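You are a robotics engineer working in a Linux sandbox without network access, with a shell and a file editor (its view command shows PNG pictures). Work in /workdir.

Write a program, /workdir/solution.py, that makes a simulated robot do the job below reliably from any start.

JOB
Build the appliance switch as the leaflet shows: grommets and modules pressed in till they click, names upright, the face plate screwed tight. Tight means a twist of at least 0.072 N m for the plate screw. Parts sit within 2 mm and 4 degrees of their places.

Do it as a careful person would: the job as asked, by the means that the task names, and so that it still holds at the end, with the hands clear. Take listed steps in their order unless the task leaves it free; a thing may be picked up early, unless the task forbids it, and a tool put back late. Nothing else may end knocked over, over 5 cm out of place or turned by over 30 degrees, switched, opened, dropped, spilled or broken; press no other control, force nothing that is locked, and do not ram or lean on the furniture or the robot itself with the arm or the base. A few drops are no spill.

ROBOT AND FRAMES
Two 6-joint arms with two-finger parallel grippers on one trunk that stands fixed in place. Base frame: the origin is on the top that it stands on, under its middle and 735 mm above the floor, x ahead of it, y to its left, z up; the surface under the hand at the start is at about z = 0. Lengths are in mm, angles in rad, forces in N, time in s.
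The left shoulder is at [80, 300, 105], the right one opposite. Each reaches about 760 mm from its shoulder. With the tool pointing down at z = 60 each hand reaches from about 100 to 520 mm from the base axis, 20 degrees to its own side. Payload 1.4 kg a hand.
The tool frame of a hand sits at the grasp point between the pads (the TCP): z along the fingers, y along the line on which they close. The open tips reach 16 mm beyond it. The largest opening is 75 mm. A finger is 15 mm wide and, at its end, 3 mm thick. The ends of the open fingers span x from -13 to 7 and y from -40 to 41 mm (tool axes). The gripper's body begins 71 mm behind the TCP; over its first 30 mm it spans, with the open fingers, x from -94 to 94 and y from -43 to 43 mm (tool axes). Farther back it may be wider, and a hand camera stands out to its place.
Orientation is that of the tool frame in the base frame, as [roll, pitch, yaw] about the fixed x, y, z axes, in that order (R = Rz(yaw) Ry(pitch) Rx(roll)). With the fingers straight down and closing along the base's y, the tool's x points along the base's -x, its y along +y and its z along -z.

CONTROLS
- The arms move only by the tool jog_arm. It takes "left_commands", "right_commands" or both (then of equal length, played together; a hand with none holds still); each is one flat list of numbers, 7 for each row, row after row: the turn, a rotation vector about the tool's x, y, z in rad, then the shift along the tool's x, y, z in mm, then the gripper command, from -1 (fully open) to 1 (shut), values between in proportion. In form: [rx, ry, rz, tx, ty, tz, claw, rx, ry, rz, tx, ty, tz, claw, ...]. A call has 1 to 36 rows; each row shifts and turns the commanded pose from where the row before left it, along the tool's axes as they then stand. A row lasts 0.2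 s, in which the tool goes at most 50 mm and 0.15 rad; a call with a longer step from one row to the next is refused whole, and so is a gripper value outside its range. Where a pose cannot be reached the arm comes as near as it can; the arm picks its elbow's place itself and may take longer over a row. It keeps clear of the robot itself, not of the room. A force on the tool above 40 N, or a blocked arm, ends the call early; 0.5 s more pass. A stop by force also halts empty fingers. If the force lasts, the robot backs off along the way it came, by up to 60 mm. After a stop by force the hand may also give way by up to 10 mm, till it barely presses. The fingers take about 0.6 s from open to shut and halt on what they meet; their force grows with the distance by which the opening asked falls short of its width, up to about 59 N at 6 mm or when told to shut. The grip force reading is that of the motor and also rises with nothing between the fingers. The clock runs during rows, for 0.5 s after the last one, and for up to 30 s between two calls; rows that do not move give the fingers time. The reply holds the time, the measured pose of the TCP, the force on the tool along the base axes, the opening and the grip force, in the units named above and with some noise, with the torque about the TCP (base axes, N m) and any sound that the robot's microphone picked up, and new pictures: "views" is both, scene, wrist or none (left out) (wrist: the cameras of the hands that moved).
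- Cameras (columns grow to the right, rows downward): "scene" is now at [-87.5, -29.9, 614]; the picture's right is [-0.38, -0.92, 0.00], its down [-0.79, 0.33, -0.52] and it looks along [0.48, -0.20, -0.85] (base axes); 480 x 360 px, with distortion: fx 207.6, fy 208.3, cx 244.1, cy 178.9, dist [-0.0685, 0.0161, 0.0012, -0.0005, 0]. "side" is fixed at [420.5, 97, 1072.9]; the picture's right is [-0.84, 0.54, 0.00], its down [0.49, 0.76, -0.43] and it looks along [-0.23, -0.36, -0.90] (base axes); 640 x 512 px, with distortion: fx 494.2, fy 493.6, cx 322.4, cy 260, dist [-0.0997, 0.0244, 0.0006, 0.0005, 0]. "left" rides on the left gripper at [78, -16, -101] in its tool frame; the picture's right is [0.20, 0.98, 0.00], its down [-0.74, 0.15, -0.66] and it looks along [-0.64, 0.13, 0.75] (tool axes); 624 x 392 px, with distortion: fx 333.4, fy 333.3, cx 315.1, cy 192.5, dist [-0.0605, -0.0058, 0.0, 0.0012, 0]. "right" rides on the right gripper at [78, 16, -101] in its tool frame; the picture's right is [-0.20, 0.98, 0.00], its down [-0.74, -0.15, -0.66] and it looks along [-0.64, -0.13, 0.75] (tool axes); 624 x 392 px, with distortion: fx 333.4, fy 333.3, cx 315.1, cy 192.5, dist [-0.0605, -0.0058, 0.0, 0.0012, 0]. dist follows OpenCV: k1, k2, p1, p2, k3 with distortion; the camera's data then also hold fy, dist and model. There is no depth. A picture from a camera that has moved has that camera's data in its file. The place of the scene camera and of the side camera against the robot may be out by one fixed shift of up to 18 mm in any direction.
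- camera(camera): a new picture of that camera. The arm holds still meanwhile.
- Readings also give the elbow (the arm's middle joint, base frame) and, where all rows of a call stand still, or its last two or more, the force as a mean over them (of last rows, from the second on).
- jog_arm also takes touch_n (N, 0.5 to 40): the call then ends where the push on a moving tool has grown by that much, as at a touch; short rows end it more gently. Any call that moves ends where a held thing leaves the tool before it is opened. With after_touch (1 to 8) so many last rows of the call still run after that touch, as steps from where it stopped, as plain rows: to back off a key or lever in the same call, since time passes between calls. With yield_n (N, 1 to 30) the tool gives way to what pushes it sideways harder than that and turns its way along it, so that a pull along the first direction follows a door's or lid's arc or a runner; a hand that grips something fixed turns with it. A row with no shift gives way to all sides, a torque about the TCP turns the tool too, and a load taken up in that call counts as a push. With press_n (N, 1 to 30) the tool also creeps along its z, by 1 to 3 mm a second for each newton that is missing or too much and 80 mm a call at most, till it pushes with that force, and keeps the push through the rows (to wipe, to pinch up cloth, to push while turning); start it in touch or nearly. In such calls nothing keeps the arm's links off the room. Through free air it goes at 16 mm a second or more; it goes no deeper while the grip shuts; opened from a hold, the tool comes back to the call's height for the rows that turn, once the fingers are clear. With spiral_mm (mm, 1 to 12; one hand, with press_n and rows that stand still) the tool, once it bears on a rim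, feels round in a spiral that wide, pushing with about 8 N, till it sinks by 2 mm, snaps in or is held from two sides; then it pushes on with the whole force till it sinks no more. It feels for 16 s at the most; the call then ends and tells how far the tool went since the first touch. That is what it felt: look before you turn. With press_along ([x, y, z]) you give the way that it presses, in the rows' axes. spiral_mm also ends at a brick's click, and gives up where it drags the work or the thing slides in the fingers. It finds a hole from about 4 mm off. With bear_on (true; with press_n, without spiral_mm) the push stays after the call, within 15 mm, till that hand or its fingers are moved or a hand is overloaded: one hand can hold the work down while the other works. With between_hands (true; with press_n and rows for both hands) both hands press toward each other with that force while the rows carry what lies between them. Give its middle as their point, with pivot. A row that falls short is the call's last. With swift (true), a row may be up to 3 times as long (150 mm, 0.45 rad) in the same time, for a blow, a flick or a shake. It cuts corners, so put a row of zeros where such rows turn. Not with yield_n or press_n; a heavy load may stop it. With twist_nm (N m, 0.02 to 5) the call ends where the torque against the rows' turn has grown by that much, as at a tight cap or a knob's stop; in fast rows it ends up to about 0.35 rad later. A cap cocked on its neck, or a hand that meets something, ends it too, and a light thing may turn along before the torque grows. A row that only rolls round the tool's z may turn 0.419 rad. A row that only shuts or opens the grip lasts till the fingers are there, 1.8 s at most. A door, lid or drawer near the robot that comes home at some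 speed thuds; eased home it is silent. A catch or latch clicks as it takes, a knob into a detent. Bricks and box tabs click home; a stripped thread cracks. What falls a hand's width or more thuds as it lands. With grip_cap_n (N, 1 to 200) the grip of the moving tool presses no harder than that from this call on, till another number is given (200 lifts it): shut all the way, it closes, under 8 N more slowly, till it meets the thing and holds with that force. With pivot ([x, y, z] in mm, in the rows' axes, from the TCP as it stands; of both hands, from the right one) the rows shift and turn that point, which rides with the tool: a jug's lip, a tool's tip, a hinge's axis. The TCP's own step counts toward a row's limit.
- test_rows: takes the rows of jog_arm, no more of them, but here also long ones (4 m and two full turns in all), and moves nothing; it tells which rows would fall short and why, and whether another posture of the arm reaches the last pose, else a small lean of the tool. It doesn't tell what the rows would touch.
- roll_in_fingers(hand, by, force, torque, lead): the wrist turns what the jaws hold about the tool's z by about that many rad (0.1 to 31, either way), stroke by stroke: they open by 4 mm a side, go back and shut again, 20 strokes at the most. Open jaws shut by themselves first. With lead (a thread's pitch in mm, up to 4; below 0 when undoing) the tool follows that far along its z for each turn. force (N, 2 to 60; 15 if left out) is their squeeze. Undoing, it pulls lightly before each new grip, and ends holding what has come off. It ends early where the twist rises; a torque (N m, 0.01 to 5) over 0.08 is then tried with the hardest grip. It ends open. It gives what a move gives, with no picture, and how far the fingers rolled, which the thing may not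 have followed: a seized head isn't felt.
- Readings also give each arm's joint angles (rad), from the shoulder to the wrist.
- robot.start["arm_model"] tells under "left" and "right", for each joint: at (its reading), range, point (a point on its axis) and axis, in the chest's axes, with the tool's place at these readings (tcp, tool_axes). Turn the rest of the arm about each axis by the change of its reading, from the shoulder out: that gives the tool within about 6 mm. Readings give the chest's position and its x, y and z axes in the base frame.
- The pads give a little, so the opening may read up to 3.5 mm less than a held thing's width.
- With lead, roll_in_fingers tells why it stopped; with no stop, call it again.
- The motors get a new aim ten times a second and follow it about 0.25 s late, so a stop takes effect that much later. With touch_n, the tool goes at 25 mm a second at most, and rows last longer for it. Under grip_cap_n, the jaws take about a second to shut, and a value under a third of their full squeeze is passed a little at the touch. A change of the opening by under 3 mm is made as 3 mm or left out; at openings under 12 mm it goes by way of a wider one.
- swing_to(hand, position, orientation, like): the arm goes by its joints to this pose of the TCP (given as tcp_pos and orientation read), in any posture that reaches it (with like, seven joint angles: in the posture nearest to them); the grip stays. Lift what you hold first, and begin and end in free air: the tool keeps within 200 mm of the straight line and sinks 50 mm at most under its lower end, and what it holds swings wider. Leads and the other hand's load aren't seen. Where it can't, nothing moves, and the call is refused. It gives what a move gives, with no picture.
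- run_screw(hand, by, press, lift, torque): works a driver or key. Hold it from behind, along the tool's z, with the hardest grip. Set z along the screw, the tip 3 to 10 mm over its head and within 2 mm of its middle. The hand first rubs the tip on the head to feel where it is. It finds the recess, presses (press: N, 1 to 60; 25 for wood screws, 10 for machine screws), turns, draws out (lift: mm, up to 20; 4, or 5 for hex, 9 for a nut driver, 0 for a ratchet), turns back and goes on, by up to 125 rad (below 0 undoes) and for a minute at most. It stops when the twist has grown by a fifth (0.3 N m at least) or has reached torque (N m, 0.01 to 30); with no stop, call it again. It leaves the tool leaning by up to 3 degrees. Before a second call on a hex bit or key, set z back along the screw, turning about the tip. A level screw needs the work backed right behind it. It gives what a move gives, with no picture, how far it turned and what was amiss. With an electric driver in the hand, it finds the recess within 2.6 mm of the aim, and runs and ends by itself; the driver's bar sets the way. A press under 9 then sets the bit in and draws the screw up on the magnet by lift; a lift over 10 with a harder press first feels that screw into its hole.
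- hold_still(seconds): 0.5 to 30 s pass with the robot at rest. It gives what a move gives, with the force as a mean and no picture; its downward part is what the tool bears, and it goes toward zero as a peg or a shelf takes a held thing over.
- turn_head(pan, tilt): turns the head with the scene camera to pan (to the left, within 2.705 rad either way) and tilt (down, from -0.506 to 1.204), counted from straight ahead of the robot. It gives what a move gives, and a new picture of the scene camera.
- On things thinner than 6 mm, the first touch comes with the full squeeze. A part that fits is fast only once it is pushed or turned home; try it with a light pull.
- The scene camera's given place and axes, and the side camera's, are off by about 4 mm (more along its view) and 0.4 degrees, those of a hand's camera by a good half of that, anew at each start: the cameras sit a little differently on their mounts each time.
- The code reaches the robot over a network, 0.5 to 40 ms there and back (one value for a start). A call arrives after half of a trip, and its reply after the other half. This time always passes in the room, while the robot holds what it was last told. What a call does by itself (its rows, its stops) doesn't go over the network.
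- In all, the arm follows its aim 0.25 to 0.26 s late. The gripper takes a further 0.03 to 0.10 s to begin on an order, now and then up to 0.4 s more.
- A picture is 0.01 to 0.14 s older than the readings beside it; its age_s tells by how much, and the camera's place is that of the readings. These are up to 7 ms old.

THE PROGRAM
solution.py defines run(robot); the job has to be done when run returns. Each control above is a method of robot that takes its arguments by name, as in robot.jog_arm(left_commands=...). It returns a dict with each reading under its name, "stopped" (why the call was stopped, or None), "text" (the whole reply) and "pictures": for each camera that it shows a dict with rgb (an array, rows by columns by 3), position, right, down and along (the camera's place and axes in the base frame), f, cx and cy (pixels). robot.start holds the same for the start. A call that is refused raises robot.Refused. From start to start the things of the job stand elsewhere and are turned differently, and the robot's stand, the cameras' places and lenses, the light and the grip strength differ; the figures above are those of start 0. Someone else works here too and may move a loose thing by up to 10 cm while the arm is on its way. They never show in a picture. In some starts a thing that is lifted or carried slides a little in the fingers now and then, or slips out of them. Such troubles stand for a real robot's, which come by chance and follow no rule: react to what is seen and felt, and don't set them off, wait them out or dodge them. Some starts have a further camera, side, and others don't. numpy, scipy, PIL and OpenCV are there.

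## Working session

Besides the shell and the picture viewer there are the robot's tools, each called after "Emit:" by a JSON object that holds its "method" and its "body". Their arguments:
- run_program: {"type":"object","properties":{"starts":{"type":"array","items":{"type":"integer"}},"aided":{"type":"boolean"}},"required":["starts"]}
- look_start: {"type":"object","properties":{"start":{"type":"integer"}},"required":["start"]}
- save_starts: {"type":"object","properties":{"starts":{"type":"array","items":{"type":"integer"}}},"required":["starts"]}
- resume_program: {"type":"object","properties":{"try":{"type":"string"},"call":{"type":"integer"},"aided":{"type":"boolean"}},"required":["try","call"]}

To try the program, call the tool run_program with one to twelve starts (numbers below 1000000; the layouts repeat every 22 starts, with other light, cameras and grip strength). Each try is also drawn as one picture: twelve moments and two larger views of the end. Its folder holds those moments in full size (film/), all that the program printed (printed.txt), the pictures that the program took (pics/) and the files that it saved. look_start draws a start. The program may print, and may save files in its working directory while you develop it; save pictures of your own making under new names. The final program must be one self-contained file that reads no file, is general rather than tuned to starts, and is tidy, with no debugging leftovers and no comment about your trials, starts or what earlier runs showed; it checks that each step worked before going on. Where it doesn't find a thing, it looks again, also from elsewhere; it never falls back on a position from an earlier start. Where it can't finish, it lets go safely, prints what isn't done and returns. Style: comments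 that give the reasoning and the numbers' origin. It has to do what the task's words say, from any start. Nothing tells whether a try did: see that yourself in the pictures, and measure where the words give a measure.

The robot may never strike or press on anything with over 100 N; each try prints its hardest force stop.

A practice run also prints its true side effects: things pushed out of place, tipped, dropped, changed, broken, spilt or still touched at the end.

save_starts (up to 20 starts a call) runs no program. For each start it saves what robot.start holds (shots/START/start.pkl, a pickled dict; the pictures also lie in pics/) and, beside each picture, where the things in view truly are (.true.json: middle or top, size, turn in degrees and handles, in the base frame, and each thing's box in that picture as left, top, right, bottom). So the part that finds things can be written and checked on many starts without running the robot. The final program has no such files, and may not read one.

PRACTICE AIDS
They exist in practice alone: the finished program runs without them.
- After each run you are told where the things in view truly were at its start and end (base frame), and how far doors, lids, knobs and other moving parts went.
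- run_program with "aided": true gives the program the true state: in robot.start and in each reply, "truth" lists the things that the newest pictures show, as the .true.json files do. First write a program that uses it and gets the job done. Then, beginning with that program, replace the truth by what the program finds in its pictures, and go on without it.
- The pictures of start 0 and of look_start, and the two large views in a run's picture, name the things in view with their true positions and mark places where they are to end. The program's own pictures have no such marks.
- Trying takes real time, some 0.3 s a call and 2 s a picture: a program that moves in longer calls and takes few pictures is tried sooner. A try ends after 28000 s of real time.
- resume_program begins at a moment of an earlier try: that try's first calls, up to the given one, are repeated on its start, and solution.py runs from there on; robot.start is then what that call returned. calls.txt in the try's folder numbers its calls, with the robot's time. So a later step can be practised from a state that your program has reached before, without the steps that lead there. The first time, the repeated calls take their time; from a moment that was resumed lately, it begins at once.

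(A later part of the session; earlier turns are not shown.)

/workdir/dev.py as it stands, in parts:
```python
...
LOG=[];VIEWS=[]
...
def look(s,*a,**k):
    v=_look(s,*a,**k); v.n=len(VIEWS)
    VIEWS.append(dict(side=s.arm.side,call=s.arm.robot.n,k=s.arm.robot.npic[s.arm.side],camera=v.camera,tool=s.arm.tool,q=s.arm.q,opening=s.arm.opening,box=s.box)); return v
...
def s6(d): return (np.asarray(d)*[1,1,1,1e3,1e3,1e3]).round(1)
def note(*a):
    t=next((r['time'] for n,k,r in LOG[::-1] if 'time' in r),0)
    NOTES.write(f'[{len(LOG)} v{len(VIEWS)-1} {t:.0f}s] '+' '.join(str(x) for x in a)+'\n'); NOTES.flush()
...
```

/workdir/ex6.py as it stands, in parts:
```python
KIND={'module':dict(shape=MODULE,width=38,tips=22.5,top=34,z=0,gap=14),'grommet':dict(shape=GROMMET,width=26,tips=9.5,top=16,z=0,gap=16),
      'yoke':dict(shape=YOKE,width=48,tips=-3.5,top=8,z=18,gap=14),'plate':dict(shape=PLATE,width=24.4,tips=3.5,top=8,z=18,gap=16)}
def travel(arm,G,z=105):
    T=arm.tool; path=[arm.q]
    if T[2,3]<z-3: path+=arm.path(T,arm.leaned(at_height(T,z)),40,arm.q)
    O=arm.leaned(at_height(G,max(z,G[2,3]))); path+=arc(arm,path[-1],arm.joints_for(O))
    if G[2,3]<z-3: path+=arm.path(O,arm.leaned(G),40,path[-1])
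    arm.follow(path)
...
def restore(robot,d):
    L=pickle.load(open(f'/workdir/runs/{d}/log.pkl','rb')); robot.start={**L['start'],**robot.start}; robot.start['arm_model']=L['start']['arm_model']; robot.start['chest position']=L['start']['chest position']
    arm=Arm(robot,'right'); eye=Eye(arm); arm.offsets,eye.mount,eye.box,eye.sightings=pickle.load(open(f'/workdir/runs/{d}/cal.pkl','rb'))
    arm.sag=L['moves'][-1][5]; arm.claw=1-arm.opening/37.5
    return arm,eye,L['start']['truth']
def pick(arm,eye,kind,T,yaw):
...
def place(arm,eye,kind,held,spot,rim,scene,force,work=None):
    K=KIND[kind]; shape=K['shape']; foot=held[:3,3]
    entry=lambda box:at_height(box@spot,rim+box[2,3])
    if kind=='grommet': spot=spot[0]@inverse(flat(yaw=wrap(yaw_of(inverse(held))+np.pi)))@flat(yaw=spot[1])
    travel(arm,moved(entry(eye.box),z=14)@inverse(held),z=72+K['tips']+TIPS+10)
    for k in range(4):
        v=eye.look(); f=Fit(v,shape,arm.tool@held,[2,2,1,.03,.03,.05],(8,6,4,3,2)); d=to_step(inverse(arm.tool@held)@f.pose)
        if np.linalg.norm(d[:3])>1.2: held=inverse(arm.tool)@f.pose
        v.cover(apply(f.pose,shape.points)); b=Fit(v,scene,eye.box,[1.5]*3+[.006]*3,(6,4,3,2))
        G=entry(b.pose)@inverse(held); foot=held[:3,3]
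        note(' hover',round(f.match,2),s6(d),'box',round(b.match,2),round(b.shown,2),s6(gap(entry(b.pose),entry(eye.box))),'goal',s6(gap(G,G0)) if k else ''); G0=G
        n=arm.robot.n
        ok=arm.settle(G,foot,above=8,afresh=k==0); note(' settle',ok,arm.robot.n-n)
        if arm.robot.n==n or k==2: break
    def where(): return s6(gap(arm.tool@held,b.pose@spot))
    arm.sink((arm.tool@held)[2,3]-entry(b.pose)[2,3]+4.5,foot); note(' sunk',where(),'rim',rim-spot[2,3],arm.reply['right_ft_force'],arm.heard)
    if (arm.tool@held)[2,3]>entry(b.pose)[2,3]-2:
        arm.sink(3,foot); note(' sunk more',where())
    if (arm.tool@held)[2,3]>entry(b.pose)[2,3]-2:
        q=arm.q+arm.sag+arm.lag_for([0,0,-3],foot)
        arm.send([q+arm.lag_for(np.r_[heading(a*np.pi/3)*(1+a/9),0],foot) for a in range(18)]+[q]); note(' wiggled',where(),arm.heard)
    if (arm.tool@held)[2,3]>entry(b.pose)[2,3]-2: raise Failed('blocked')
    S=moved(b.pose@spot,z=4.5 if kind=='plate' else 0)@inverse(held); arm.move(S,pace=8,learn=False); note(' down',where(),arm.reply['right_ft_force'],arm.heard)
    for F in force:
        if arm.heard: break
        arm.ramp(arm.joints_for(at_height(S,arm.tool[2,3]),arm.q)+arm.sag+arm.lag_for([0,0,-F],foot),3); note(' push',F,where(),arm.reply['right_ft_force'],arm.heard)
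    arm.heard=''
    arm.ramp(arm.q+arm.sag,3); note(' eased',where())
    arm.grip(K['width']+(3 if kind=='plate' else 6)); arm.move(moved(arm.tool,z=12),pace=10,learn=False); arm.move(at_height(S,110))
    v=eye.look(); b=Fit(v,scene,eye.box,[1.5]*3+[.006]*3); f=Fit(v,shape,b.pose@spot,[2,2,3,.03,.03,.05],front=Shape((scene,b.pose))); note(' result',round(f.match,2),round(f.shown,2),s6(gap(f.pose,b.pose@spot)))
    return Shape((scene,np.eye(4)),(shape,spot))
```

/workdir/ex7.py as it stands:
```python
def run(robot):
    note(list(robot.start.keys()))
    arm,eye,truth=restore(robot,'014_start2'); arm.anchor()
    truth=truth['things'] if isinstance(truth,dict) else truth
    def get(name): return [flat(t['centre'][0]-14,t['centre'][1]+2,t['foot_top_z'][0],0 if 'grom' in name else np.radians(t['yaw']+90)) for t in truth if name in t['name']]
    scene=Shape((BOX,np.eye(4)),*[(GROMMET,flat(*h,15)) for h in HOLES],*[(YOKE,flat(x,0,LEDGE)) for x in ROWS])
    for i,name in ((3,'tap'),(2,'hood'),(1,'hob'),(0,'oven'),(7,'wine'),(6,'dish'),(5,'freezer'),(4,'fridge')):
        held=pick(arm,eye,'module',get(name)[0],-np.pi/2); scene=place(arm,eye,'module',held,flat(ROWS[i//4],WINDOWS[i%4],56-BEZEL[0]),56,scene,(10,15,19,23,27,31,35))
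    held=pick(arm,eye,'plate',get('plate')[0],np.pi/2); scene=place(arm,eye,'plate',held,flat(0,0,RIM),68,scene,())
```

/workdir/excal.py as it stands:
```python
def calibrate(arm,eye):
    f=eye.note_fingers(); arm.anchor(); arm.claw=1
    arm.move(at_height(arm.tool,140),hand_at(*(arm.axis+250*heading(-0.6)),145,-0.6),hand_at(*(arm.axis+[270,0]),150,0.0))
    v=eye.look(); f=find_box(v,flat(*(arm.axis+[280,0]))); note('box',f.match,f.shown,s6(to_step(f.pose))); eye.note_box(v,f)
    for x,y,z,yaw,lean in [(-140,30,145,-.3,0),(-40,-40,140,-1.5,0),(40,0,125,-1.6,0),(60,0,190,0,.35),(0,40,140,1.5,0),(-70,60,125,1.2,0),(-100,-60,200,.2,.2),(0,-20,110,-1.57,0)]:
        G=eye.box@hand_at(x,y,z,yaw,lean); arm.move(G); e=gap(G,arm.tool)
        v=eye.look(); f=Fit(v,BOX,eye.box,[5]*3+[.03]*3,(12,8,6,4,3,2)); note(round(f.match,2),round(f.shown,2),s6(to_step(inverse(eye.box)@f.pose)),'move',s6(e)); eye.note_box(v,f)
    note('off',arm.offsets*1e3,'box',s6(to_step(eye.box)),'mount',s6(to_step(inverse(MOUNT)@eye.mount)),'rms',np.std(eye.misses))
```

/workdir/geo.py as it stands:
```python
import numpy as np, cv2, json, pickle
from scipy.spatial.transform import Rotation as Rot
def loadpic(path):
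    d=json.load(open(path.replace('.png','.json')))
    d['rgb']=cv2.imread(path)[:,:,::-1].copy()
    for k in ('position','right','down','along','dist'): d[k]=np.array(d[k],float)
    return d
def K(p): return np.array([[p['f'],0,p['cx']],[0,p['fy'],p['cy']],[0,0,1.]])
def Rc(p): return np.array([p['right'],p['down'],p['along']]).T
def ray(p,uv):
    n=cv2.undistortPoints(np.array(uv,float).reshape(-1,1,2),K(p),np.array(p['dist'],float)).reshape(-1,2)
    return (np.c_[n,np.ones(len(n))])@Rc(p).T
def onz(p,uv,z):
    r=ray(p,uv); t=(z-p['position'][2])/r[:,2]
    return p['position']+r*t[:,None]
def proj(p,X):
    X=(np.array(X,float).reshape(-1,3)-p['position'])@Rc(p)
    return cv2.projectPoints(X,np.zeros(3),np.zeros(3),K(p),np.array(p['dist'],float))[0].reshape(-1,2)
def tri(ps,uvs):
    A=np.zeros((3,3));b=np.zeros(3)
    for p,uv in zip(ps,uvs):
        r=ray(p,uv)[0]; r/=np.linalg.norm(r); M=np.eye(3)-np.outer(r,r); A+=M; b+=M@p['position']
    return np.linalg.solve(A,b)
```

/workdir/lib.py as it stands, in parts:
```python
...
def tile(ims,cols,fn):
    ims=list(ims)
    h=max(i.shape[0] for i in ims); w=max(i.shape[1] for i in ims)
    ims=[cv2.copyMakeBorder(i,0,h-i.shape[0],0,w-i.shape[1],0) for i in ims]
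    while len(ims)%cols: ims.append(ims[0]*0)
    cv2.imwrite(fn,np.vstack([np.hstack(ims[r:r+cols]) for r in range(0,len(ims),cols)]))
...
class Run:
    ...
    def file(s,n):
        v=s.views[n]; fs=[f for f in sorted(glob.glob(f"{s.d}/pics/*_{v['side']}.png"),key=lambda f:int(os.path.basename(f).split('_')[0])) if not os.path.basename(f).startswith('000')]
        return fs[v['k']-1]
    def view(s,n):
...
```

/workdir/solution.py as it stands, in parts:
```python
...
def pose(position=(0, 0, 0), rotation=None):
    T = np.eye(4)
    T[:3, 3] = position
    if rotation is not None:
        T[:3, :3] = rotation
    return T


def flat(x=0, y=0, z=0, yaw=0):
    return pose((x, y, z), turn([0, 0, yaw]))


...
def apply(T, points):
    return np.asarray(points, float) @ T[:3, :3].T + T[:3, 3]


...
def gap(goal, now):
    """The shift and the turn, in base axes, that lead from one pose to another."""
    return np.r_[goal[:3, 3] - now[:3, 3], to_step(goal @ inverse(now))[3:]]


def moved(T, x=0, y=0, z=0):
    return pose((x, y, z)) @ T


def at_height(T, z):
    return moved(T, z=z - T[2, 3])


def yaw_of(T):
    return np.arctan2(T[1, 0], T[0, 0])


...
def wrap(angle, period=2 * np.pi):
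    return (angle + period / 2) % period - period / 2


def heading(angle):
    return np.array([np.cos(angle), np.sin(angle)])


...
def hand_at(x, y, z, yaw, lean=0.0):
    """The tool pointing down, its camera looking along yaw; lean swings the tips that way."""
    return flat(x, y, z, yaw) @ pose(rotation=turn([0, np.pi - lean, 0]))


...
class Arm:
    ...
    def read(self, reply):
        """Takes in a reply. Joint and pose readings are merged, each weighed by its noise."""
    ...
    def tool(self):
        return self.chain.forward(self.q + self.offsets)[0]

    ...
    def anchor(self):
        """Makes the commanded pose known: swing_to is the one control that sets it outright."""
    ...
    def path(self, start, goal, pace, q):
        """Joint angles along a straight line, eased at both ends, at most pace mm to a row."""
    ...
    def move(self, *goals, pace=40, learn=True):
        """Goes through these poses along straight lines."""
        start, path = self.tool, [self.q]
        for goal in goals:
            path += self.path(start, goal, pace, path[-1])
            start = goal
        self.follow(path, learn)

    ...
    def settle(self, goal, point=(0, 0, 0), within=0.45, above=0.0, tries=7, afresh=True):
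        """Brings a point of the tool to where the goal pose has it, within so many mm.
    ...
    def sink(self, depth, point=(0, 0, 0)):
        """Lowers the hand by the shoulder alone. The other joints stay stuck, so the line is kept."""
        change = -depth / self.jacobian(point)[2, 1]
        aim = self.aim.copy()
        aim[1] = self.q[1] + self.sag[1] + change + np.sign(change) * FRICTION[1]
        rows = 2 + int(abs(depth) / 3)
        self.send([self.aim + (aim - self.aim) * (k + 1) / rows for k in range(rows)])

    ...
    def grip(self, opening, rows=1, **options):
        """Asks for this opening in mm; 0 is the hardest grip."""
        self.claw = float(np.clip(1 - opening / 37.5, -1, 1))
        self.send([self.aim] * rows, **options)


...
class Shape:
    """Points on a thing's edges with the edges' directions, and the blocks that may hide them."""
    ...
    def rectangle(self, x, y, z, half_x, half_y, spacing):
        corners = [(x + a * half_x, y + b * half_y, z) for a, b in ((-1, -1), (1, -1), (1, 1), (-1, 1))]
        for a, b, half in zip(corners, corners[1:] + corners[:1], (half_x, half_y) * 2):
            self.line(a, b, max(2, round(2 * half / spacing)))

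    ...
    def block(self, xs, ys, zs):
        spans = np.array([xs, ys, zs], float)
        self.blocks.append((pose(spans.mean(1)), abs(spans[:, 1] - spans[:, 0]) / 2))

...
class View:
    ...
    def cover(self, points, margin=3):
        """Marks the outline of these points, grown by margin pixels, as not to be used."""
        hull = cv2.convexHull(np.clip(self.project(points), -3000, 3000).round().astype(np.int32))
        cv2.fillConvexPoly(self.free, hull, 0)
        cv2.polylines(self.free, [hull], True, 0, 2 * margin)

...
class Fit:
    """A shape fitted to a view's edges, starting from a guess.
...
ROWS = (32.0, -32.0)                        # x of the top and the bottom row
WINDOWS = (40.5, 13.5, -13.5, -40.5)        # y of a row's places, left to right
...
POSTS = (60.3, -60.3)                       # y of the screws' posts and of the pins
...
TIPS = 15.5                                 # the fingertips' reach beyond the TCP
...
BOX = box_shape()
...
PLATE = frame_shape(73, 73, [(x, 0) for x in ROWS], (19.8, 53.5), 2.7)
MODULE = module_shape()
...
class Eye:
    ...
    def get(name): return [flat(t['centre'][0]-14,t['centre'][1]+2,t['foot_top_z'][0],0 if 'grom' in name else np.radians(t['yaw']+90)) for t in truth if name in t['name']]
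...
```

Emit:
{"method": "resume_program", "body": {"try": "014_start2", "call": 136, "aided": true}}

```text
start 2: the program ran to its end; ended at 721 s after 299 calls; force stops 0; side effects: none; picture: runs/015_start2/film.png
truly, at the start (base frame, mm): grid yoke middle [231.0, -61.0, 22.0], turned -95.0 degrees; grid yoke middle [309.0, -68.0, 22.0], turned -95.0 degrees; face plate middle [435.0, -80.0, 22.0], turned -95.0 degrees; cable grommet middle [355.0, -454.0, 8.0], turned -118.0 degrees; cable grommet middle [367.0, -529.0, 8.0], turned -89.0 degrees; oven switch module middle [299.0, -499.0, 17.0], turned -99.0 degrees; hob switch module middle [178.0, -482.0, 17.0], turned -104.0 degrees; hood switch module middle [368.0, -639.0, 17.0], turned -69.0 degrees; boiling tap switch module middle [192.0, -431.0, 17.0], turned -118.0 degrees; fridge switch module middle [193.0, -596.0, 17.0], turned -104.0 degrees; freezer switch module middle [259.0, -594.0, 17.0], turned -90.0 degrees; dishwasher switch module middle [237.0, -515.0, 17.0], turned -95.0 degrees; wine cooler switch module middle [297.0, -453.0, 17.0], turned -85.0 degrees; leg socket middle [356.0, 243.0, 28.0], turned -90.0 degrees; levelling foot middle [465.0, 243.0, 21.0], turned -90.0 degrees; socket block middle [310.0, 243.0, 9.0], turned -90.0 degrees
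truly, at the end (base frame, mm): grid yoke middle [387.0, -295.0, 52.0], turned -90.0 degrees; grid yoke middle [323.0, -295.0, 52.0], turned -90.0 degrees; face plate middle [436.0, -80.0, 22.0], turned -95.0 degrees; cable grommet middle [367.0, -267.0, 23.0], turned -151.0 degrees; cable grommet middle [367.0, -323.0, 23.0], turned 59.0 degrees; oven switch module middle [387.0, -254.0, 56.0], turned -90.0 degrees; hob switch module middle [387.0, -281.0, 56.0], turned -90.0 degrees; hood switch module middle [387.0, -308.0, 56.0], turned -89.0 degrees; boiling tap switch module middle [388.0, -335.0, 56.0], turned -90.0 degrees; fridge switch module middle [324.0, -254.0, 56.0], turned -91.0 degrees; freezer switch module middle [324.0, -281.0, 56.0], turned -91.0 degrees; dishwasher switch module middle [324.0, -308.0, 56.0], turned -90.0 degrees; wine cooler switch module middle [324.0, -335.0, 56.0], turned -90.0 degrees; switch back box middle [355.0, -295.0, 31.0], turned -90.0 degrees; leg socket middle [356.0, 243.0, 28.0], turned -90.0 degrees; levelling foot middle [465.0, 243.0, 21.0], turned -90.0 degrees
truly, parts that move: electric cross screwdriver shaft turns from 0 (shut) to 360 (open) degrees: -104.1 at the start, -104.1 to -104.1 on the way, -104.1 at the end
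```

```bash
cd /workdir; head -1 runs/015_start2/notes.txt | cut -c1-700; grep -E "snap|result|wiggled|sunk" runs/015_start2/notes.txt | cut -c1-130; tail -22 runs/015_start2/notes.txt | cut -c1-190
```

```text
[0 v-1 0s] ['stopped', 'text', 'time', 'left_tcp_pos', 'left_orientation', 'left_ft_force', 'left_torque', 'left_opening', 'left_grip_force', 'left_joint angles', 'left_elbow', 'right_tcp_pos', 'right_orientation', 'right_ft_force', 'right_torque', 'right_opening', 'right_grip_force', 'right_joint angles', 'right_elbow', 'chest position', 'chest axes', 'head pan, tilt', 'taken', 'truth', 'pictures', 'arm_model']
[33 v5 288s]  sunk [-0.8  0.2 12.7 -2.5 18.8 -3.6] rim 17.0 [-3.4, 1.2, 0.2] 
[37 v5 293s]  push 19 [-1.2 -2.4 -3.  -8.9 14.  -1.1] [-0.7, -0.4, 15.0] snap
[42 v6 297s]  result 0.95 0.77 [  0.5  -0.    0.9 -11.2   0.6   6.5]
[63 v12 336s]  sunk [-0.6 -0.4 12.1 -4.3 17.9  0.9] rim 17.0 [-3.2, 0.3, -0.8] 
[67 v12 341s]  push 19 [-1.6 -1.8 -2.9 -9.2 10.1 -0.5] [-3.7, 0.8, 13.5] snap
[72 v13 345s]  result 0.98 0.77 [  0.5  -0.1   0.7 -15.7 -16.5  18.2]
[99 v19 399s]  sunk [-0.6 -0.1 12.5  2.7  9.6 -2.1] rim 17.0 [-3.1, -1.2, 0.3] 
[103 v19 404s]  push 19 [-1.5 -1.6 -3.3 -6.4 11.8 -0.9] [0.1, -1.9, 15.2] snap
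[108 v20 408s]  result 0.98 0.77 [  0.3  -0.2   0.6 -14.4   5.3   2.7]
[131 v26 451s]  sunk [-0.7  0.2 13.3 -3.   8.5  1.3] rim 17.0 [-0.7, -0.1, 1.2] 
[135 v26 456s]  push 19 [ -1.5  -2.5  -3.4 -10.    5.8  -2.2] [-0.9, -0.6, 16.4] snap
[140 v27 460s]  result 0.95 0.77 [  0.1  -0.4   0.2 -17.    1.    2.9]
[161 v33 496s]  sunk [-1.2  0.5 12.  -1.3 21.4  4.4] rim 17.0 [-4.1, 1.9, -2.1] 
[165 v33 500s]  push 19 [-1.  -0.8 -2.4 -6.7  9.6 -0.8] [-1.3, -0.5, 14.5] snap
[170 v34 504s]  result 1.0 0.77 [  0.5  -0.6   0.2 -18.1  -4.8  11.1]
[188 v39 534s]  sunk [-0.9  0.5 12.4 -7.4 20.3  6.6] rim 17.0 [-2.2, -1.0, -0.1] 
[192 v39 539s]  push 19 [ -1.4  -1.8  -2.9 -12.4  11.1   1.8] [-1.4, -1.4, 15.6] snap
[197 v40 543s]  result 1.0 0.77 [  0.3  -0.6  -0.  -19.5  -3.5   7.9]
[219 v46 584s]  sunk [-1.1 -0.4 11.1 -6.4 26.3  1.3] rim 17.0 [-0.8, -0.4, 0.6] 
[223 v46 589s]  push 19 [-2.1 -2.2 -2.9 -7.6 12.7 -4.8] [-2.3, 0.6, 14.1] snap
[228 v47 593s]  result 1.0 0.74 [ -0.2  -0.5  -0.3 -16.8  10.9  -0.8]
[256 v53 652s]  sunk [-0.5 -0.2 11.7 -7.  20.3 -4.9] rim 17.0 [-2.7, -0.1, 0.3] 
[261 v53 658s]  push 23 [-2.  -1.4 -3.  -9.9 10.5  0.1] [-0.4, 0.1, 18.8] snap
[266 v54 662s]  result 1.0 0.77 [  0.2  -0.5   0.  -18.4  -7.9   3.5]
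[293 v60 716s]  sunk [-1.6 -0.3  3.1 -8.6 16.8 -0.5] rim 8.0 [1.3, 0.5, -1.4] 
[299 v61 721s]  result 0.66 0.4 [ -0.1   1.4  -3.7  15.2 -61.5   4.1]
[257 v53 654s]  down [  0.2  -0.6   6.6  -2.8 -11.2  -4. ] [-1.2, 1.4, 2.5] 
[258 v53 655s]  push 10 [-1.3 -1.3  3.7 -8.1  1.6 -0.8] [1.5, 0.3, 5.6] 
[259 v53 656s]  push 15 [-1.4 -1.6  1.6 -8.1  5.6 -2.2] [-0.8, 0.7, 12.7] 
[260 v53 657s]  push 19 [-1.6 -1.6  0.3 -8.1  7.2 -2.2] [-0.6, 0.7, 16.8] 
[261 v53 658s]  push 23 [-2.  -1.4 -3.  -9.9 10.5  0.1] [-0.4, 0.1, 18.8] snap
[262 v53 659s]  eased [-0.7 -0.3 -0.7 -2.7  5.  -1.3]
[266 v54 662s]  result 1.0 0.77 [  0.2  -0.5   0.  -18.4  -7.9   3.5]
[269 v55 671s] plate found 0.89 [ 1.7  3.1  2.9  5.  -0.7  2.4]
[271 v56 673s]  near 0.95 [-1.2  0.   0.1  9.8  0.1  0.9]
[276 v56 685s]  at grasp [-0.3  1.   3.   1.5 -6.1  4.6] [ -0.5  -1.2  -2.8 -10.1  -8.6   1. ] 4
[277 v56 686s]  grip 0.0 44.4 [ 0.4 -0.2  1.2  0.1 -1.8 -0.8]
[279 v57 687s]  held 0.26 0.64 [  0.8  -0.6  -1.3 -22.2  -0.   -3.7] 0.0 [-0.8, -1.0, -2.6]
[281 v58 690s]  hover 0.57 [ -1.3  -0.1  -2.    8.3 -24.9   4.7] box 0.0 0.0 [0. 0. 0. 0. 0. 0.] goal 
[288 v58 710s]  settle True 7
[289 v59 710s]  hover 0.49 [ 0.9 -0.5  0.9 -9.6 57.5 -5.1] box 1.0 0.02 [-0.4  0.   0.2 -0.3  0.4 -0.6] goal [ -2.8   0.3  -0.6   9.7 -57.1   4.5]
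[290 v59 712s]  settle True 1
[291 v60 712s]  hover 0.52 [ 0.5  0.4 -0.3 15.6  6.5 -5.5] box 1.0 0.04 [ 0.  -0.6 -0.1 -0.7  7.4  0.6] goal [ 0.6 -0.6 -0.3 -0.4  7.   1.2]
[292 v60 715s]  settle True 1
[293 v60 716s]  sunk [-1.6 -0.3  3.1 -8.6 16.8 -0.5] rim 8.0 [1.3, 0.5, -1.4] 
[294 v60 717s]  down [ 0.2 -0.2  4.3 -4.2  2.3 -2.1] [4.8, 2.0, 0.3] 
[295 v60 718s]  eased [-0.4  0.8  4.1 -7.4  4.8  1. ]
[299 v61 721s]  result 0.66 0.4 [ -0.1   1.4  -3.7  15.2 -61.5   4.1]
```

```bash
cd /workdir && python3 - <<'E'
from lib import *
r=Run('015'); n=len(r.views)
tile([cv2.imread(r.file(k)) for k in range(n-6,n)],3,'v/a.png')
E
```

```text
(no output)
```

View /workdir/v/a.png

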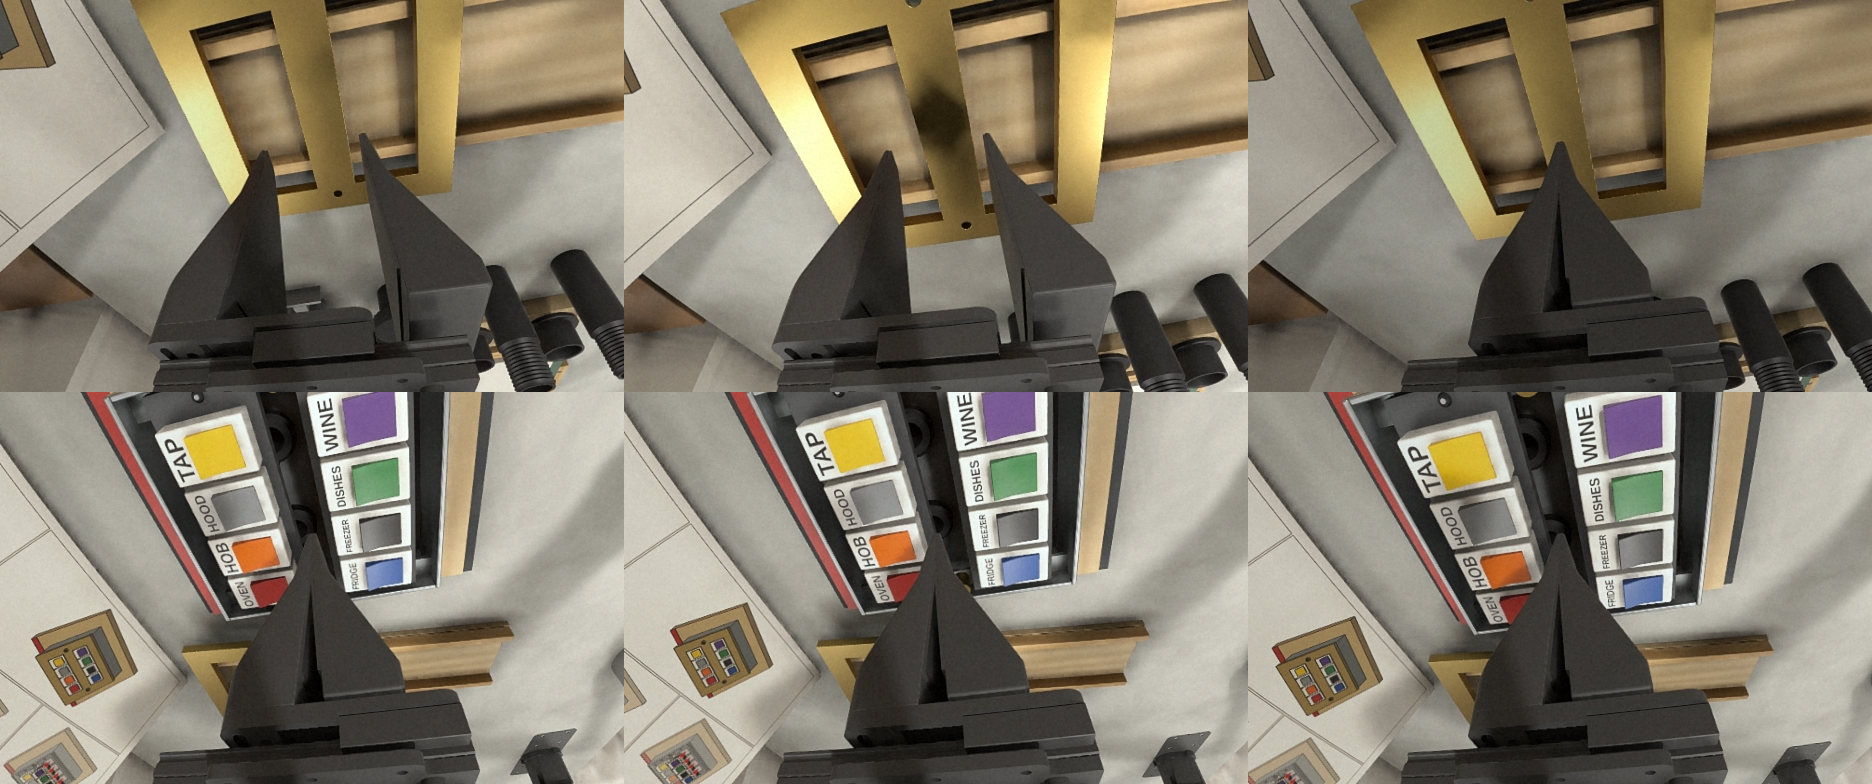

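```bash
cd /workdir && wc -l runs/015_start2/calls.txt; grep -n -B1 -A1 " 66[12].* camera" runs/015_start2/calls.txt | tail -4; cp runs/014_start2/cal.pkl runs/015_start2/
sed -i "s/width=24.4,tips=3.5/width=24.4,tips=-1.5/; s/z=4.5 if kind=='plate' else 0/z=9+held[2,3]-TIPS if kind=='plate' else 0/" ex6.py
python3 - <<'E'
s=open('/workdir/ex6.py').read()
s=s.replace("z=9+held[2,3]-TIPS if","z=9-held[2,3]+TIPS if")
s=s.replace("    arm.sink((arm.tool@held)[2,3]-entry(b.pose)[2,3]+4.5,foot)","""    if kind=='plate':
        arm.sink(arm.tool[2,3]-TIPS-(b.pose[2,3]+69),foot); note(' sunk',where(),arm.reply['right_ft_force'])
        arm.grip(K['width']+3); arm.move(moved(arm.tool,z=12),pace=10,learn=False); arm.move(at_height(arm.tool,130))
        v=eye.look(); b=Fit(v,BOX,eye.box,[1.5]*3+[.006]*3,front=Shape((PLATE,eye.box@spot))); f=Fit(v,shape,b.pose@spot,[2,2,3,.03,.03,.05]); note(' result',round(f.match,2),round(f.shown,2),s6(gap(f.pose,b.pose@spot))); return
    arm.sink((arm.tool@held)[2,3]-entry(b.pose)[2,3]+4.5,foot)""")
s=s.replace("v.cover(apply(f.pose,shape.points)); b=Fit(v,scene,eye.box,[1.5]*3+[.006]*3,(6,4,3,2))","b=Fit(v,scene,eye.box,[1.5]*3+[.006]*3,(6,4,3,2),front=Shape((shape,f.pose)))")
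open('/workdir/ex6.py','w').write(s)
s=open('/workdir/ex7.py').read()
s=s.replace("014_start2","015_start2").replace("    note(list(robot.start.keys()))\n","")
a=s.index("    for i,name"); b=s.index("    held=pick(arm,eye,'plate'")
s=s[:a]+"    scene=Shape((scene,np.eye(4)),*[(MODULE,flat(x,y,39)) for x in ROWS for y in WINDOWS])\n"+s[b:]
s=s.replace("restore(robot,'015_start2')","restore(robot,'014_start2')")
open('/workdir/ex7.py','w').write(s)
E
cat src/*.py excal.py ex6.py ex7.py dev.py > solution.py
```

```text
435 runs/015_start2/calls.txt
401-401 662.0 s jog_arm
402:402 662.0 s camera
403-403 669.9 s jog_arm
```

Emit:
{"method": "resume_program", "body": {"try": "015_start2", "call": 402, "aided": true}}

```text
start 2: the program ran to its end; ended at 702 s after 25 calls; force stops 0; side effects: none; picture: runs/016_start2/film.png
truly, at the start (base frame, mm): grid yoke middle [231.0, -61.0, 22.0], turned -95.0 degrees; grid yoke middle [309.0, -68.0, 22.0], turned -95.0 degrees; face plate middle [435.0, -80.0, 22.0], turned -95.0 degrees; cable grommet middle [355.0, -454.0, 8.0], turned -118.0 degrees; cable grommet middle [367.0, -529.0, 8.0], turned -89.0 degrees; oven switch module middle [299.0, -499.0, 17.0], turned -99.0 degrees; hob switch module middle [178.0, -482.0, 17.0], turned -104.0 degrees; hood switch module middle [368.0, -639.0, 17.0], turned -69.0 degrees; boiling tap switch module middle [192.0, -431.0, 17.0], turned -118.0 degrees; fridge switch module middle [193.0, -596.0, 17.0], turned -104.0 degrees; freezer switch module middle [259.0, -594.0, 17.0], turned -90.0 degrees; dishwasher switch module middle [237.0, -515.0, 17.0], turned -95.0 degrees; wine cooler switch module middle [297.0, -453.0, 17.0], turned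 -85.0 degrees; leg socket middle [356.0, 243.0, 28.0], turned -90.0 degrees; levelling foot middle [465.0, 243.0, 21.0], turned -90.0 degrees; socket block middle [310.0, 243.0, 9.0], turned -90.0 degrees
truly, at the end (base frame, mm): grid yoke middle [387.0, -295.0, 52.0], turned -90.0 degrees; grid yoke middle [323.0, -295.0, 52.0], turned -90.0 degrees; face plate middle [356.0, -294.0, 64.0], turned -90.0 degrees; oven switch module middle [387.0, -254.0, 56.0], turned -90.0 degrees; hob switch module middle [388.0, -281.0, 56.0], turned -90.0 degrees; hood switch module middle [387.0, -308.0, 56.0], turned -89.0 degrees; boiling tap switch module middle [388.0, -335.0, 56.0], turned -90.0 degrees; fridge switch module middle [324.0, -254.0, 56.0], turned -91.0 degrees; freezer switch module middle [324.0, -281.0, 56.0], turned -91.0 degrees; dishwasher switch module middle [324.0, -308.0, 56.0], turned -90.0 degrees; wine cooler switch module middle [324.0, -335.0, 56.0], turned -90.0 degrees; leg socket middle [356.0, 243.0, 28.0], turned -90.0 degrees; switch back box middle [355.0, -295.0, 31.0], turned -90.0 degrees; levelling foot middle [465.0, 243.0, 21.0], turned -90.0 degrees; socket block middle [310.0, 243.0, 9.0], turned -90.0 degrees; leg socket middle [264.0, 243.0, 28.0], turned -90.0 degrees
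```

```bash
cd /workdir; cat runs/016_start2/notes.txt | cut -c1-190; python3 - <<'E'
from lib import *
r=Run('016'); n=len(r.views)
tile([cv2.imread(r.file(k)) for k in (2,3,n-2,n-1)],2,'v/a.png')
E
```

```text
[4 v0 672s] plate found 0.91 [ 1.4  2.9  2.   3.6 -0.3  0.5]
[6 v1 673s]  near 0.94 [-1.   0.5  0.8 11.5  0.5  2.6]
[7 v1 675s]  at grasp [ 0.2  0.7  0.3 -0.4 -2.1 -0. ] [ 0.2  0.7  0.3 -0.4 -2.1 -0. ] 0
[8 v1 676s]  grip 23.7 58.1 [-0.1 -0.  -0.1 -0.1  0.4  0. ]
[10 v2 677s]  held 0.92 0.58 [-0.1 -0.5  0.2 13.5 -2.8  1.1] 23.7 [-2.7, -1.7, -3.1]
[12 v3 680s]  hover 0.93 [ 0.  -0.   0.1 -2.6  3.7 -0.6] box 0.72 0.24 [ 0.3 -1.6  1.6  1.4  7.4 -6. ] goal 
[17 v3 694s]  settle True 5
[18 v4 694s]  hover 0.97 [-0.   0.  -0.  -0.7 -0.3 -1.2] box 0.8 0.26 [ 0.1 -0.5  1.3  4.8  4.2 -3.5] goal [-0.2  1.1 -0.3  3.4 -3.3  2.5]
[19 v4 697s]  settle True 1
[20 v5 697s]  hover 0.96 [-0.   0.1 -0.   0.2 -1.2 -1.3] box 0.78 0.26 [ 0.1 -0.1  0.9  6.3  5.4 -3.7] goal [-0.1  0.4 -0.4  1.4  1.2 -0.1]
[20 v5 697s]  settle True 0
[21 v5 698s]  sunk [ 0.  -1.  11.4  1.6 -8.  -2.8] [-3.2, -0.2, -2.9]
[25 v6 702s]  result 0.75 0.64 [  0.5   1.    1.1 -10.   -8.3  -8.6]
```

View /workdir/v/a.png

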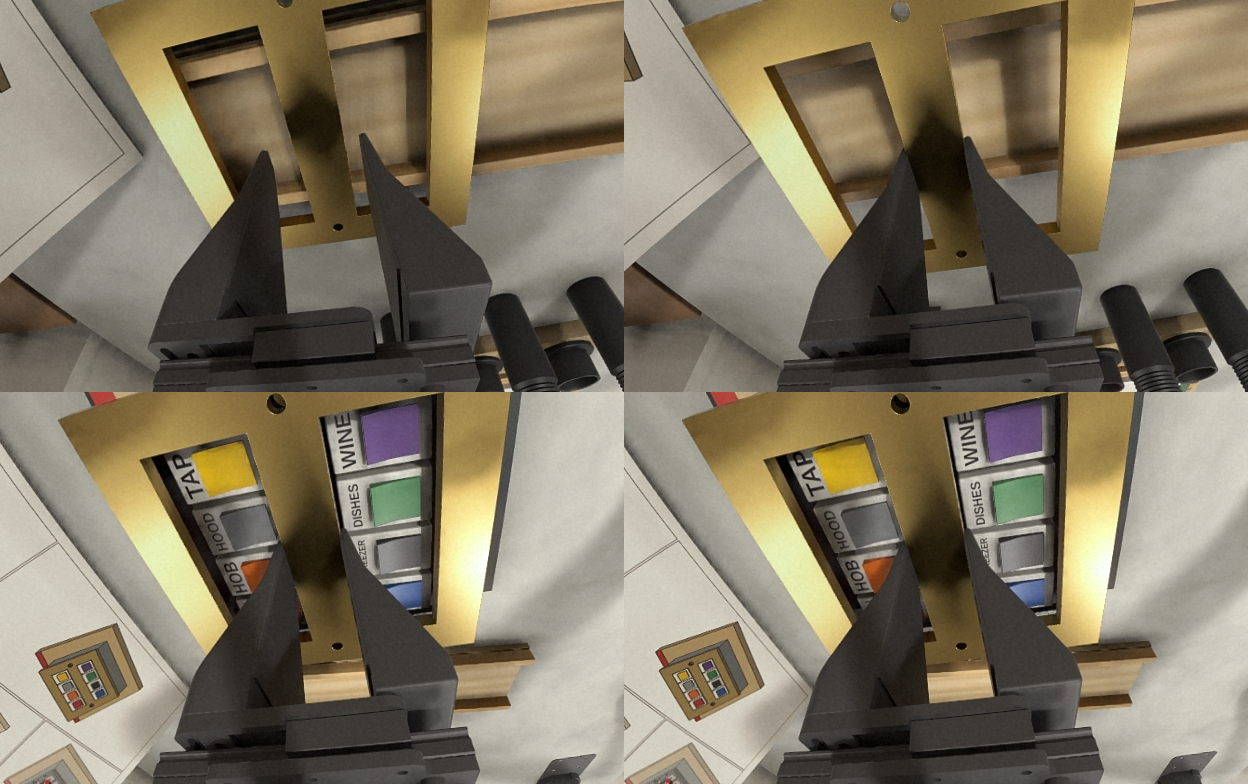

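```bash
cd /workdir && ls runs/016_start2/pics | head -20 | tr '\n' ' '; tail -1 runs/016_start2/calls.txt
cat > ex8.py <<'E'
def things(reply,name):
    t=reply.get('truth',[]); t=t['things'] if isinstance(t,dict) else t
    return [x for x in t if name in x['name']]
def say(rep): return {k:v for k,v in rep.items() if k not in ('pictures','truth','text') and not k.startswith(('left','chest','head')) and 'elbow' not in k}
def run(robot):
    arm,eye,truth=restore(robot,'014_start2'); arm.anchor(); arm.claw=-1
    b=-0.68
    for r,z,lean,db in ((300,120,.1,.25),(330,190,.6,0),(380,190,.9,0),(380,150,1.2,0)):
        travel(arm,hand_at(*(arm.axis+r*heading(b+db)),z,b+db,lean)); v=eye.look(); rep=LOG[-1][2]
        for t in things(rep,'screw')+things(rep,'bar'): note({a:b for a,b in t.items() if a!='box'})
        D=things(rep,'screwdriver') or None
        if D: d=D[0]
    c=np.array(d['centre'])+[-14,2.5,0]; yaw=np.radians(d['yaw']); yaw=b+wrap(yaw-b,np.pi/2); note(c,yaw)
    G=hand_at(c[0],c[1],185,yaw,np.radians(35)); back=G@pose((0,0,-70))
    arm.move(back); eye.look(); arm.move(G@pose((0,0,-30)),pace=20); eye.look()
E
cat src/*.py excal.py ex6.py ex8.py dev.py > solution.py
python3 - <<'E'
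s=open('/workdir/lib.py').read()
s=s.replace("if not os.path.basename(f).startswith('000')]\n        return fs[v['k']-1]","]\n        return fs[v['k']-1+len(fs)-max(w['k'] for w in s.views if w['side']==v['side'])]")
open('/workdir/lib.py','w').write(s)
E
```

```text
454_right.json 454_right.png 458_right.json 458_right.png 460_right.json 460_right.png 464_right.json 464_right.png 466_right.json 466_right.png 473_right.json 473_right.png 475_right.json 475_right.png 480_right.json 480_right.png 427 701.8 s camera
```

Emit:
{"method": "resume_program", "body": {"try": "016_start2", "call": 427, "aided": true}}

```text
start 2: the program ran to its end; ended at 714 s after 9 calls; force stops 0; side effects: none; picture: runs/017_start2/film.png
truly, at the start (base frame, mm): grid yoke middle [231.0, -61.0, 22.0], turned -95.0 degrees; grid yoke middle [309.0, -68.0, 22.0], turned -95.0 degrees; face plate middle [435.0, -80.0, 22.0], turned -95.0 degrees; cable grommet middle [355.0, -454.0, 8.0], turned -118.0 degrees; cable grommet middle [367.0, -529.0, 8.0], turned -89.0 degrees; oven switch module middle [299.0, -499.0, 17.0], turned -99.0 degrees; hob switch module middle [178.0, -482.0, 17.0], turned -104.0 degrees; hood switch module middle [368.0, -639.0, 17.0], turned -69.0 degrees; boiling tap switch module middle [192.0, -431.0, 17.0], turned -118.0 degrees; fridge switch module middle [193.0, -596.0, 17.0], turned -104.0 degrees; freezer switch module middle [259.0, -594.0, 17.0], turned -90.0 degrees; dishwasher switch module middle [237.0, -515.0, 17.0], turned -95.0 degrees; wine cooler switch module middle [297.0, -453.0, 17.0], turned -85.0 degrees; leg socket middle [356.0, 243.0, 28.0], turned -90.0 degrees; levelling foot middle [465.0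, 243.0, 21.0], turned -90.0 degrees; socket block middle [310.0, 243.0, 9.0], turned -90.0 degrees
truly, at the end (base frame, mm): grid yoke middle [387.0, -295.0, 52.0], turned -90.0 degrees; grid yoke middle [323.0, -295.0, 52.0], turned -90.0 degrees; face plate middle [356.0, -294.0, 64.0], turned -90.0 degrees; oven switch module middle [387.0, -254.0, 56.0], turned -90.0 degrees; hob switch module middle [388.0, -281.0, 56.0], turned -90.0 degrees; hood switch module middle [387.0, -308.0, 56.0], turned -89.0 degrees; boiling tap switch module middle [388.0, -335.0, 56.0], turned -90.0 degrees; fridge switch module middle [324.0, -254.0, 56.0], turned -91.0 degrees; freezer switch module middle [324.0, -281.0, 56.0], turned -91.0 degrees; dishwasher switch module middle [324.0, -308.0, 56.0], turned -90.0 degrees; wine cooler switch module middle [324.0, -335.0, 56.0], turned -90.0 degrees; leg socket middle [356.0, 243.0, 28.0], turned -90.0 degrees; levelling foot middle [465.0, 243.0, 21.0], turned -90.0 degrees; socket block middle [310.0, 243.0, 9.0], turned -90.0 degrees; electric cross screwdriver middle [506.0, -597.0, 159.0], turned 25.0 degrees; way bar (green end pushed in: it drives in; red: o middle [506.0, -601.0, 108.0], slid to 5.0 (shut -5.0, open 5.0)
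truly, parts that move: way bar (green end pushed in: it drives in; red: o slides from -5 (shut) to 5 (open) mm: 5 at the start, 5 to 5 on the way, 5 at the end
Traceback (most recent call last):
  File "solution.py", line 882, in run
    try: _run(Rec(robot))
         ~~~~^^^^^^^^^^^^
  File "solution.py", line 847, in run
    arm.move(back); eye.look(); arm.move(G@pose((0,0,-30)),pace=20); eye.look()
    ~~~~~~~~^^^^^^
  File "solution.py", line 235, in move
    path += self.path(start, goal, pace, path[-1])
            ~~~~~~~~~^^^^^^^^^^^^^^^^^^^^^^^^^^^^^
  File "solution.py", line 227, in path
    raise Failed("a pose on the way is out of reach")
<run_path>.Failed: a pose on the way is out of reach
```

```bash
cd /workdir; cat runs/017_start2/notes.txt | cut -c1-230; python3 - <<'E'
from lib import *
r=Run('017'); n=len(r.views)
tile([cv2.imread(r.file(k)) for k in range(n)],3,'v/a.png')
E
```

```text
[3 v0 708s] {'name': 'plate screw', 'centre': [483.0, -452.0, 21.0], 'size': [9.0, 9.0, 20.0], 'yaw': -83.0, 'tilt': 0, 'foot_top_z': [11.0, 31.0]}
[3 v0 708s] {'name': 'plate screw', 'centre': [488.0, -492.0, 21.0], 'size': [9.0, 9.0, 20.0], 'yaw': -83.0, 'tilt': 0, 'foot_top_z': [11.0, 31.0]}
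[5 v1 710s] {'name': 'plate screw', 'centre': [483.0, -452.0, 21.0], 'size': [9.0, 9.0, 20.0], 'yaw': -83.0, 'tilt': 0, 'foot_top_z': [11.0, 31.0]}
[5 v1 710s] {'name': 'plate screw', 'centre': [488.0, -492.0, 21.0], 'size': [9.0, 9.0, 20.0], 'yaw': -83.0, 'tilt': 0, 'foot_top_z': [11.0, 31.0]}
[7 v2 712s] {'name': 'electric cross screwdriver', 'centre': [506.0, -597.0, 159.0], 'size': [42.0, 42.0, 134.0], 'yaw': 25.0, 'tilt': 2, 'foot_top_z': [91.0, 227.0]}
[9 v3 714s] {'name': 'electric cross screwdriver', 'centre': [506.0, -597.0, 159.0], 'size': [42.0, 42.0, 134.0], 'yaw': 25.0, 'tilt': 2, 'foot_top_z': [91.0, 227.0]}
[9 v3 714s] {'name': 'way bar (green end pushed in: it drives in; red: o', 'centre': [506.0, -601.0, 108.0], 'moves': 'slides', 'axis': [0.42, -0.91, -0.02], 'now': 5.0, 'shut_open': [-5.0, 5.0]}
[9 v3 714s] [ 492.  -594.5  159. ] -1.1344640137963142
```

View /workdir/v/a.png

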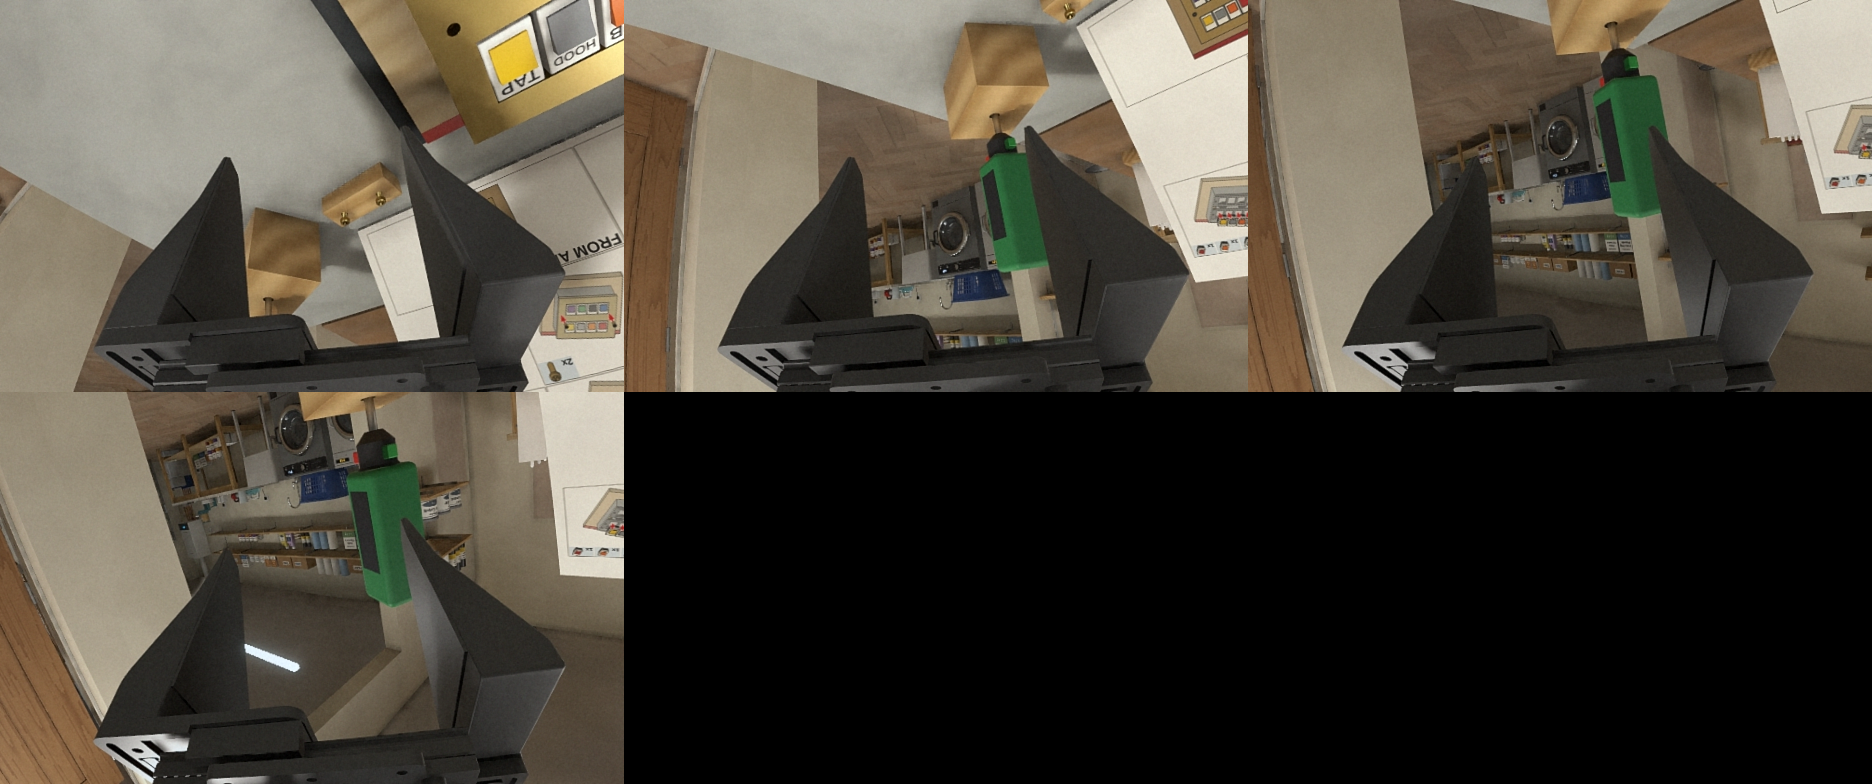

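```bash
cd /workdir && cat > ex8.py <<'E'
def things(reply,name):
    t=reply.get('truth',[]); t=t['things'] if isinstance(t,dict) else t
    return [x for x in t if name in x['name']]
def say(rep): return {k:v for k,v in rep.items() if k not in ('pictures','truth','text') and not k.startswith(('left','chest','head')) and 'elbow' not in k}
BLOCK=Shape(); BLOCK.rectangle(0,0,0.2,15,35,6); BLOCK.rectangle(0,0,19.8,15,35,6); BLOCK.block((-15,15),(-35,35),(0,20))
E
cat > ex9.py <<'E'
def run(robot):
    arm,eye,truth=restore(robot,'014_start2'); arm.anchor(); arm.claw=1-24/37.5
    B=flat(485.5-14,-472+2.5,0,np.radians(7))
    grasp=lambda B,z=0:B@pose((0,20,26+z))@hand_at(0,0,0,-.2,.4)@pose((0,0,-TIPS+1.5))
    travel(arm,grasp(B,40)); v=eye.look(); f=Fit(v,BLOCK,B,[4,4,1.5,.005,.005,.1],(10,6,4,3,2)); note(f.match,s6(gap(f.pose,B))); B=flat(*f.pose[:3,3],yaw_of(f.pose))
    arm.move(grasp(B,14)); v=eye.look(); f=Fit(v,BLOCK,B,[4,4,1.5,.005,.005,.1]); note(f.match,s6(gap(f.pose,B))); B=flat(*f.pose[:3,3],yaw_of(f.pose))
    G=grasp(B); ok=arm.settle(G,(0,0,TIPS),within=.6,above=10); note(ok,s6(gap(G,arm.tool))); eye.look()
    arm.sink(arm.tool[2,3]-G[2,3]); note(s6(gap(G,arm.tool))); eye.look()
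    arm.grip(0,grip_cap_n=25); note(say(arm.reply)); eye.look()
    arm.sink(-14); note(s6(gap(G,arm.tool)),arm.opening); eye.look()
    arm.move(moved(G,z=40),pace=10); eye.look()
    H=eye.box@pose((0,POSTS[1],68+16+10))@hand_at(0,0,0,-.2,.4)@pose((0,0,-TIPS+1.5))
    travel(arm,H,z=125); eye.look()
E
cat src/*.py excal.py ex6.py ex8.py ex9.py dev.py > solution.py
```

```text
(no output)
```

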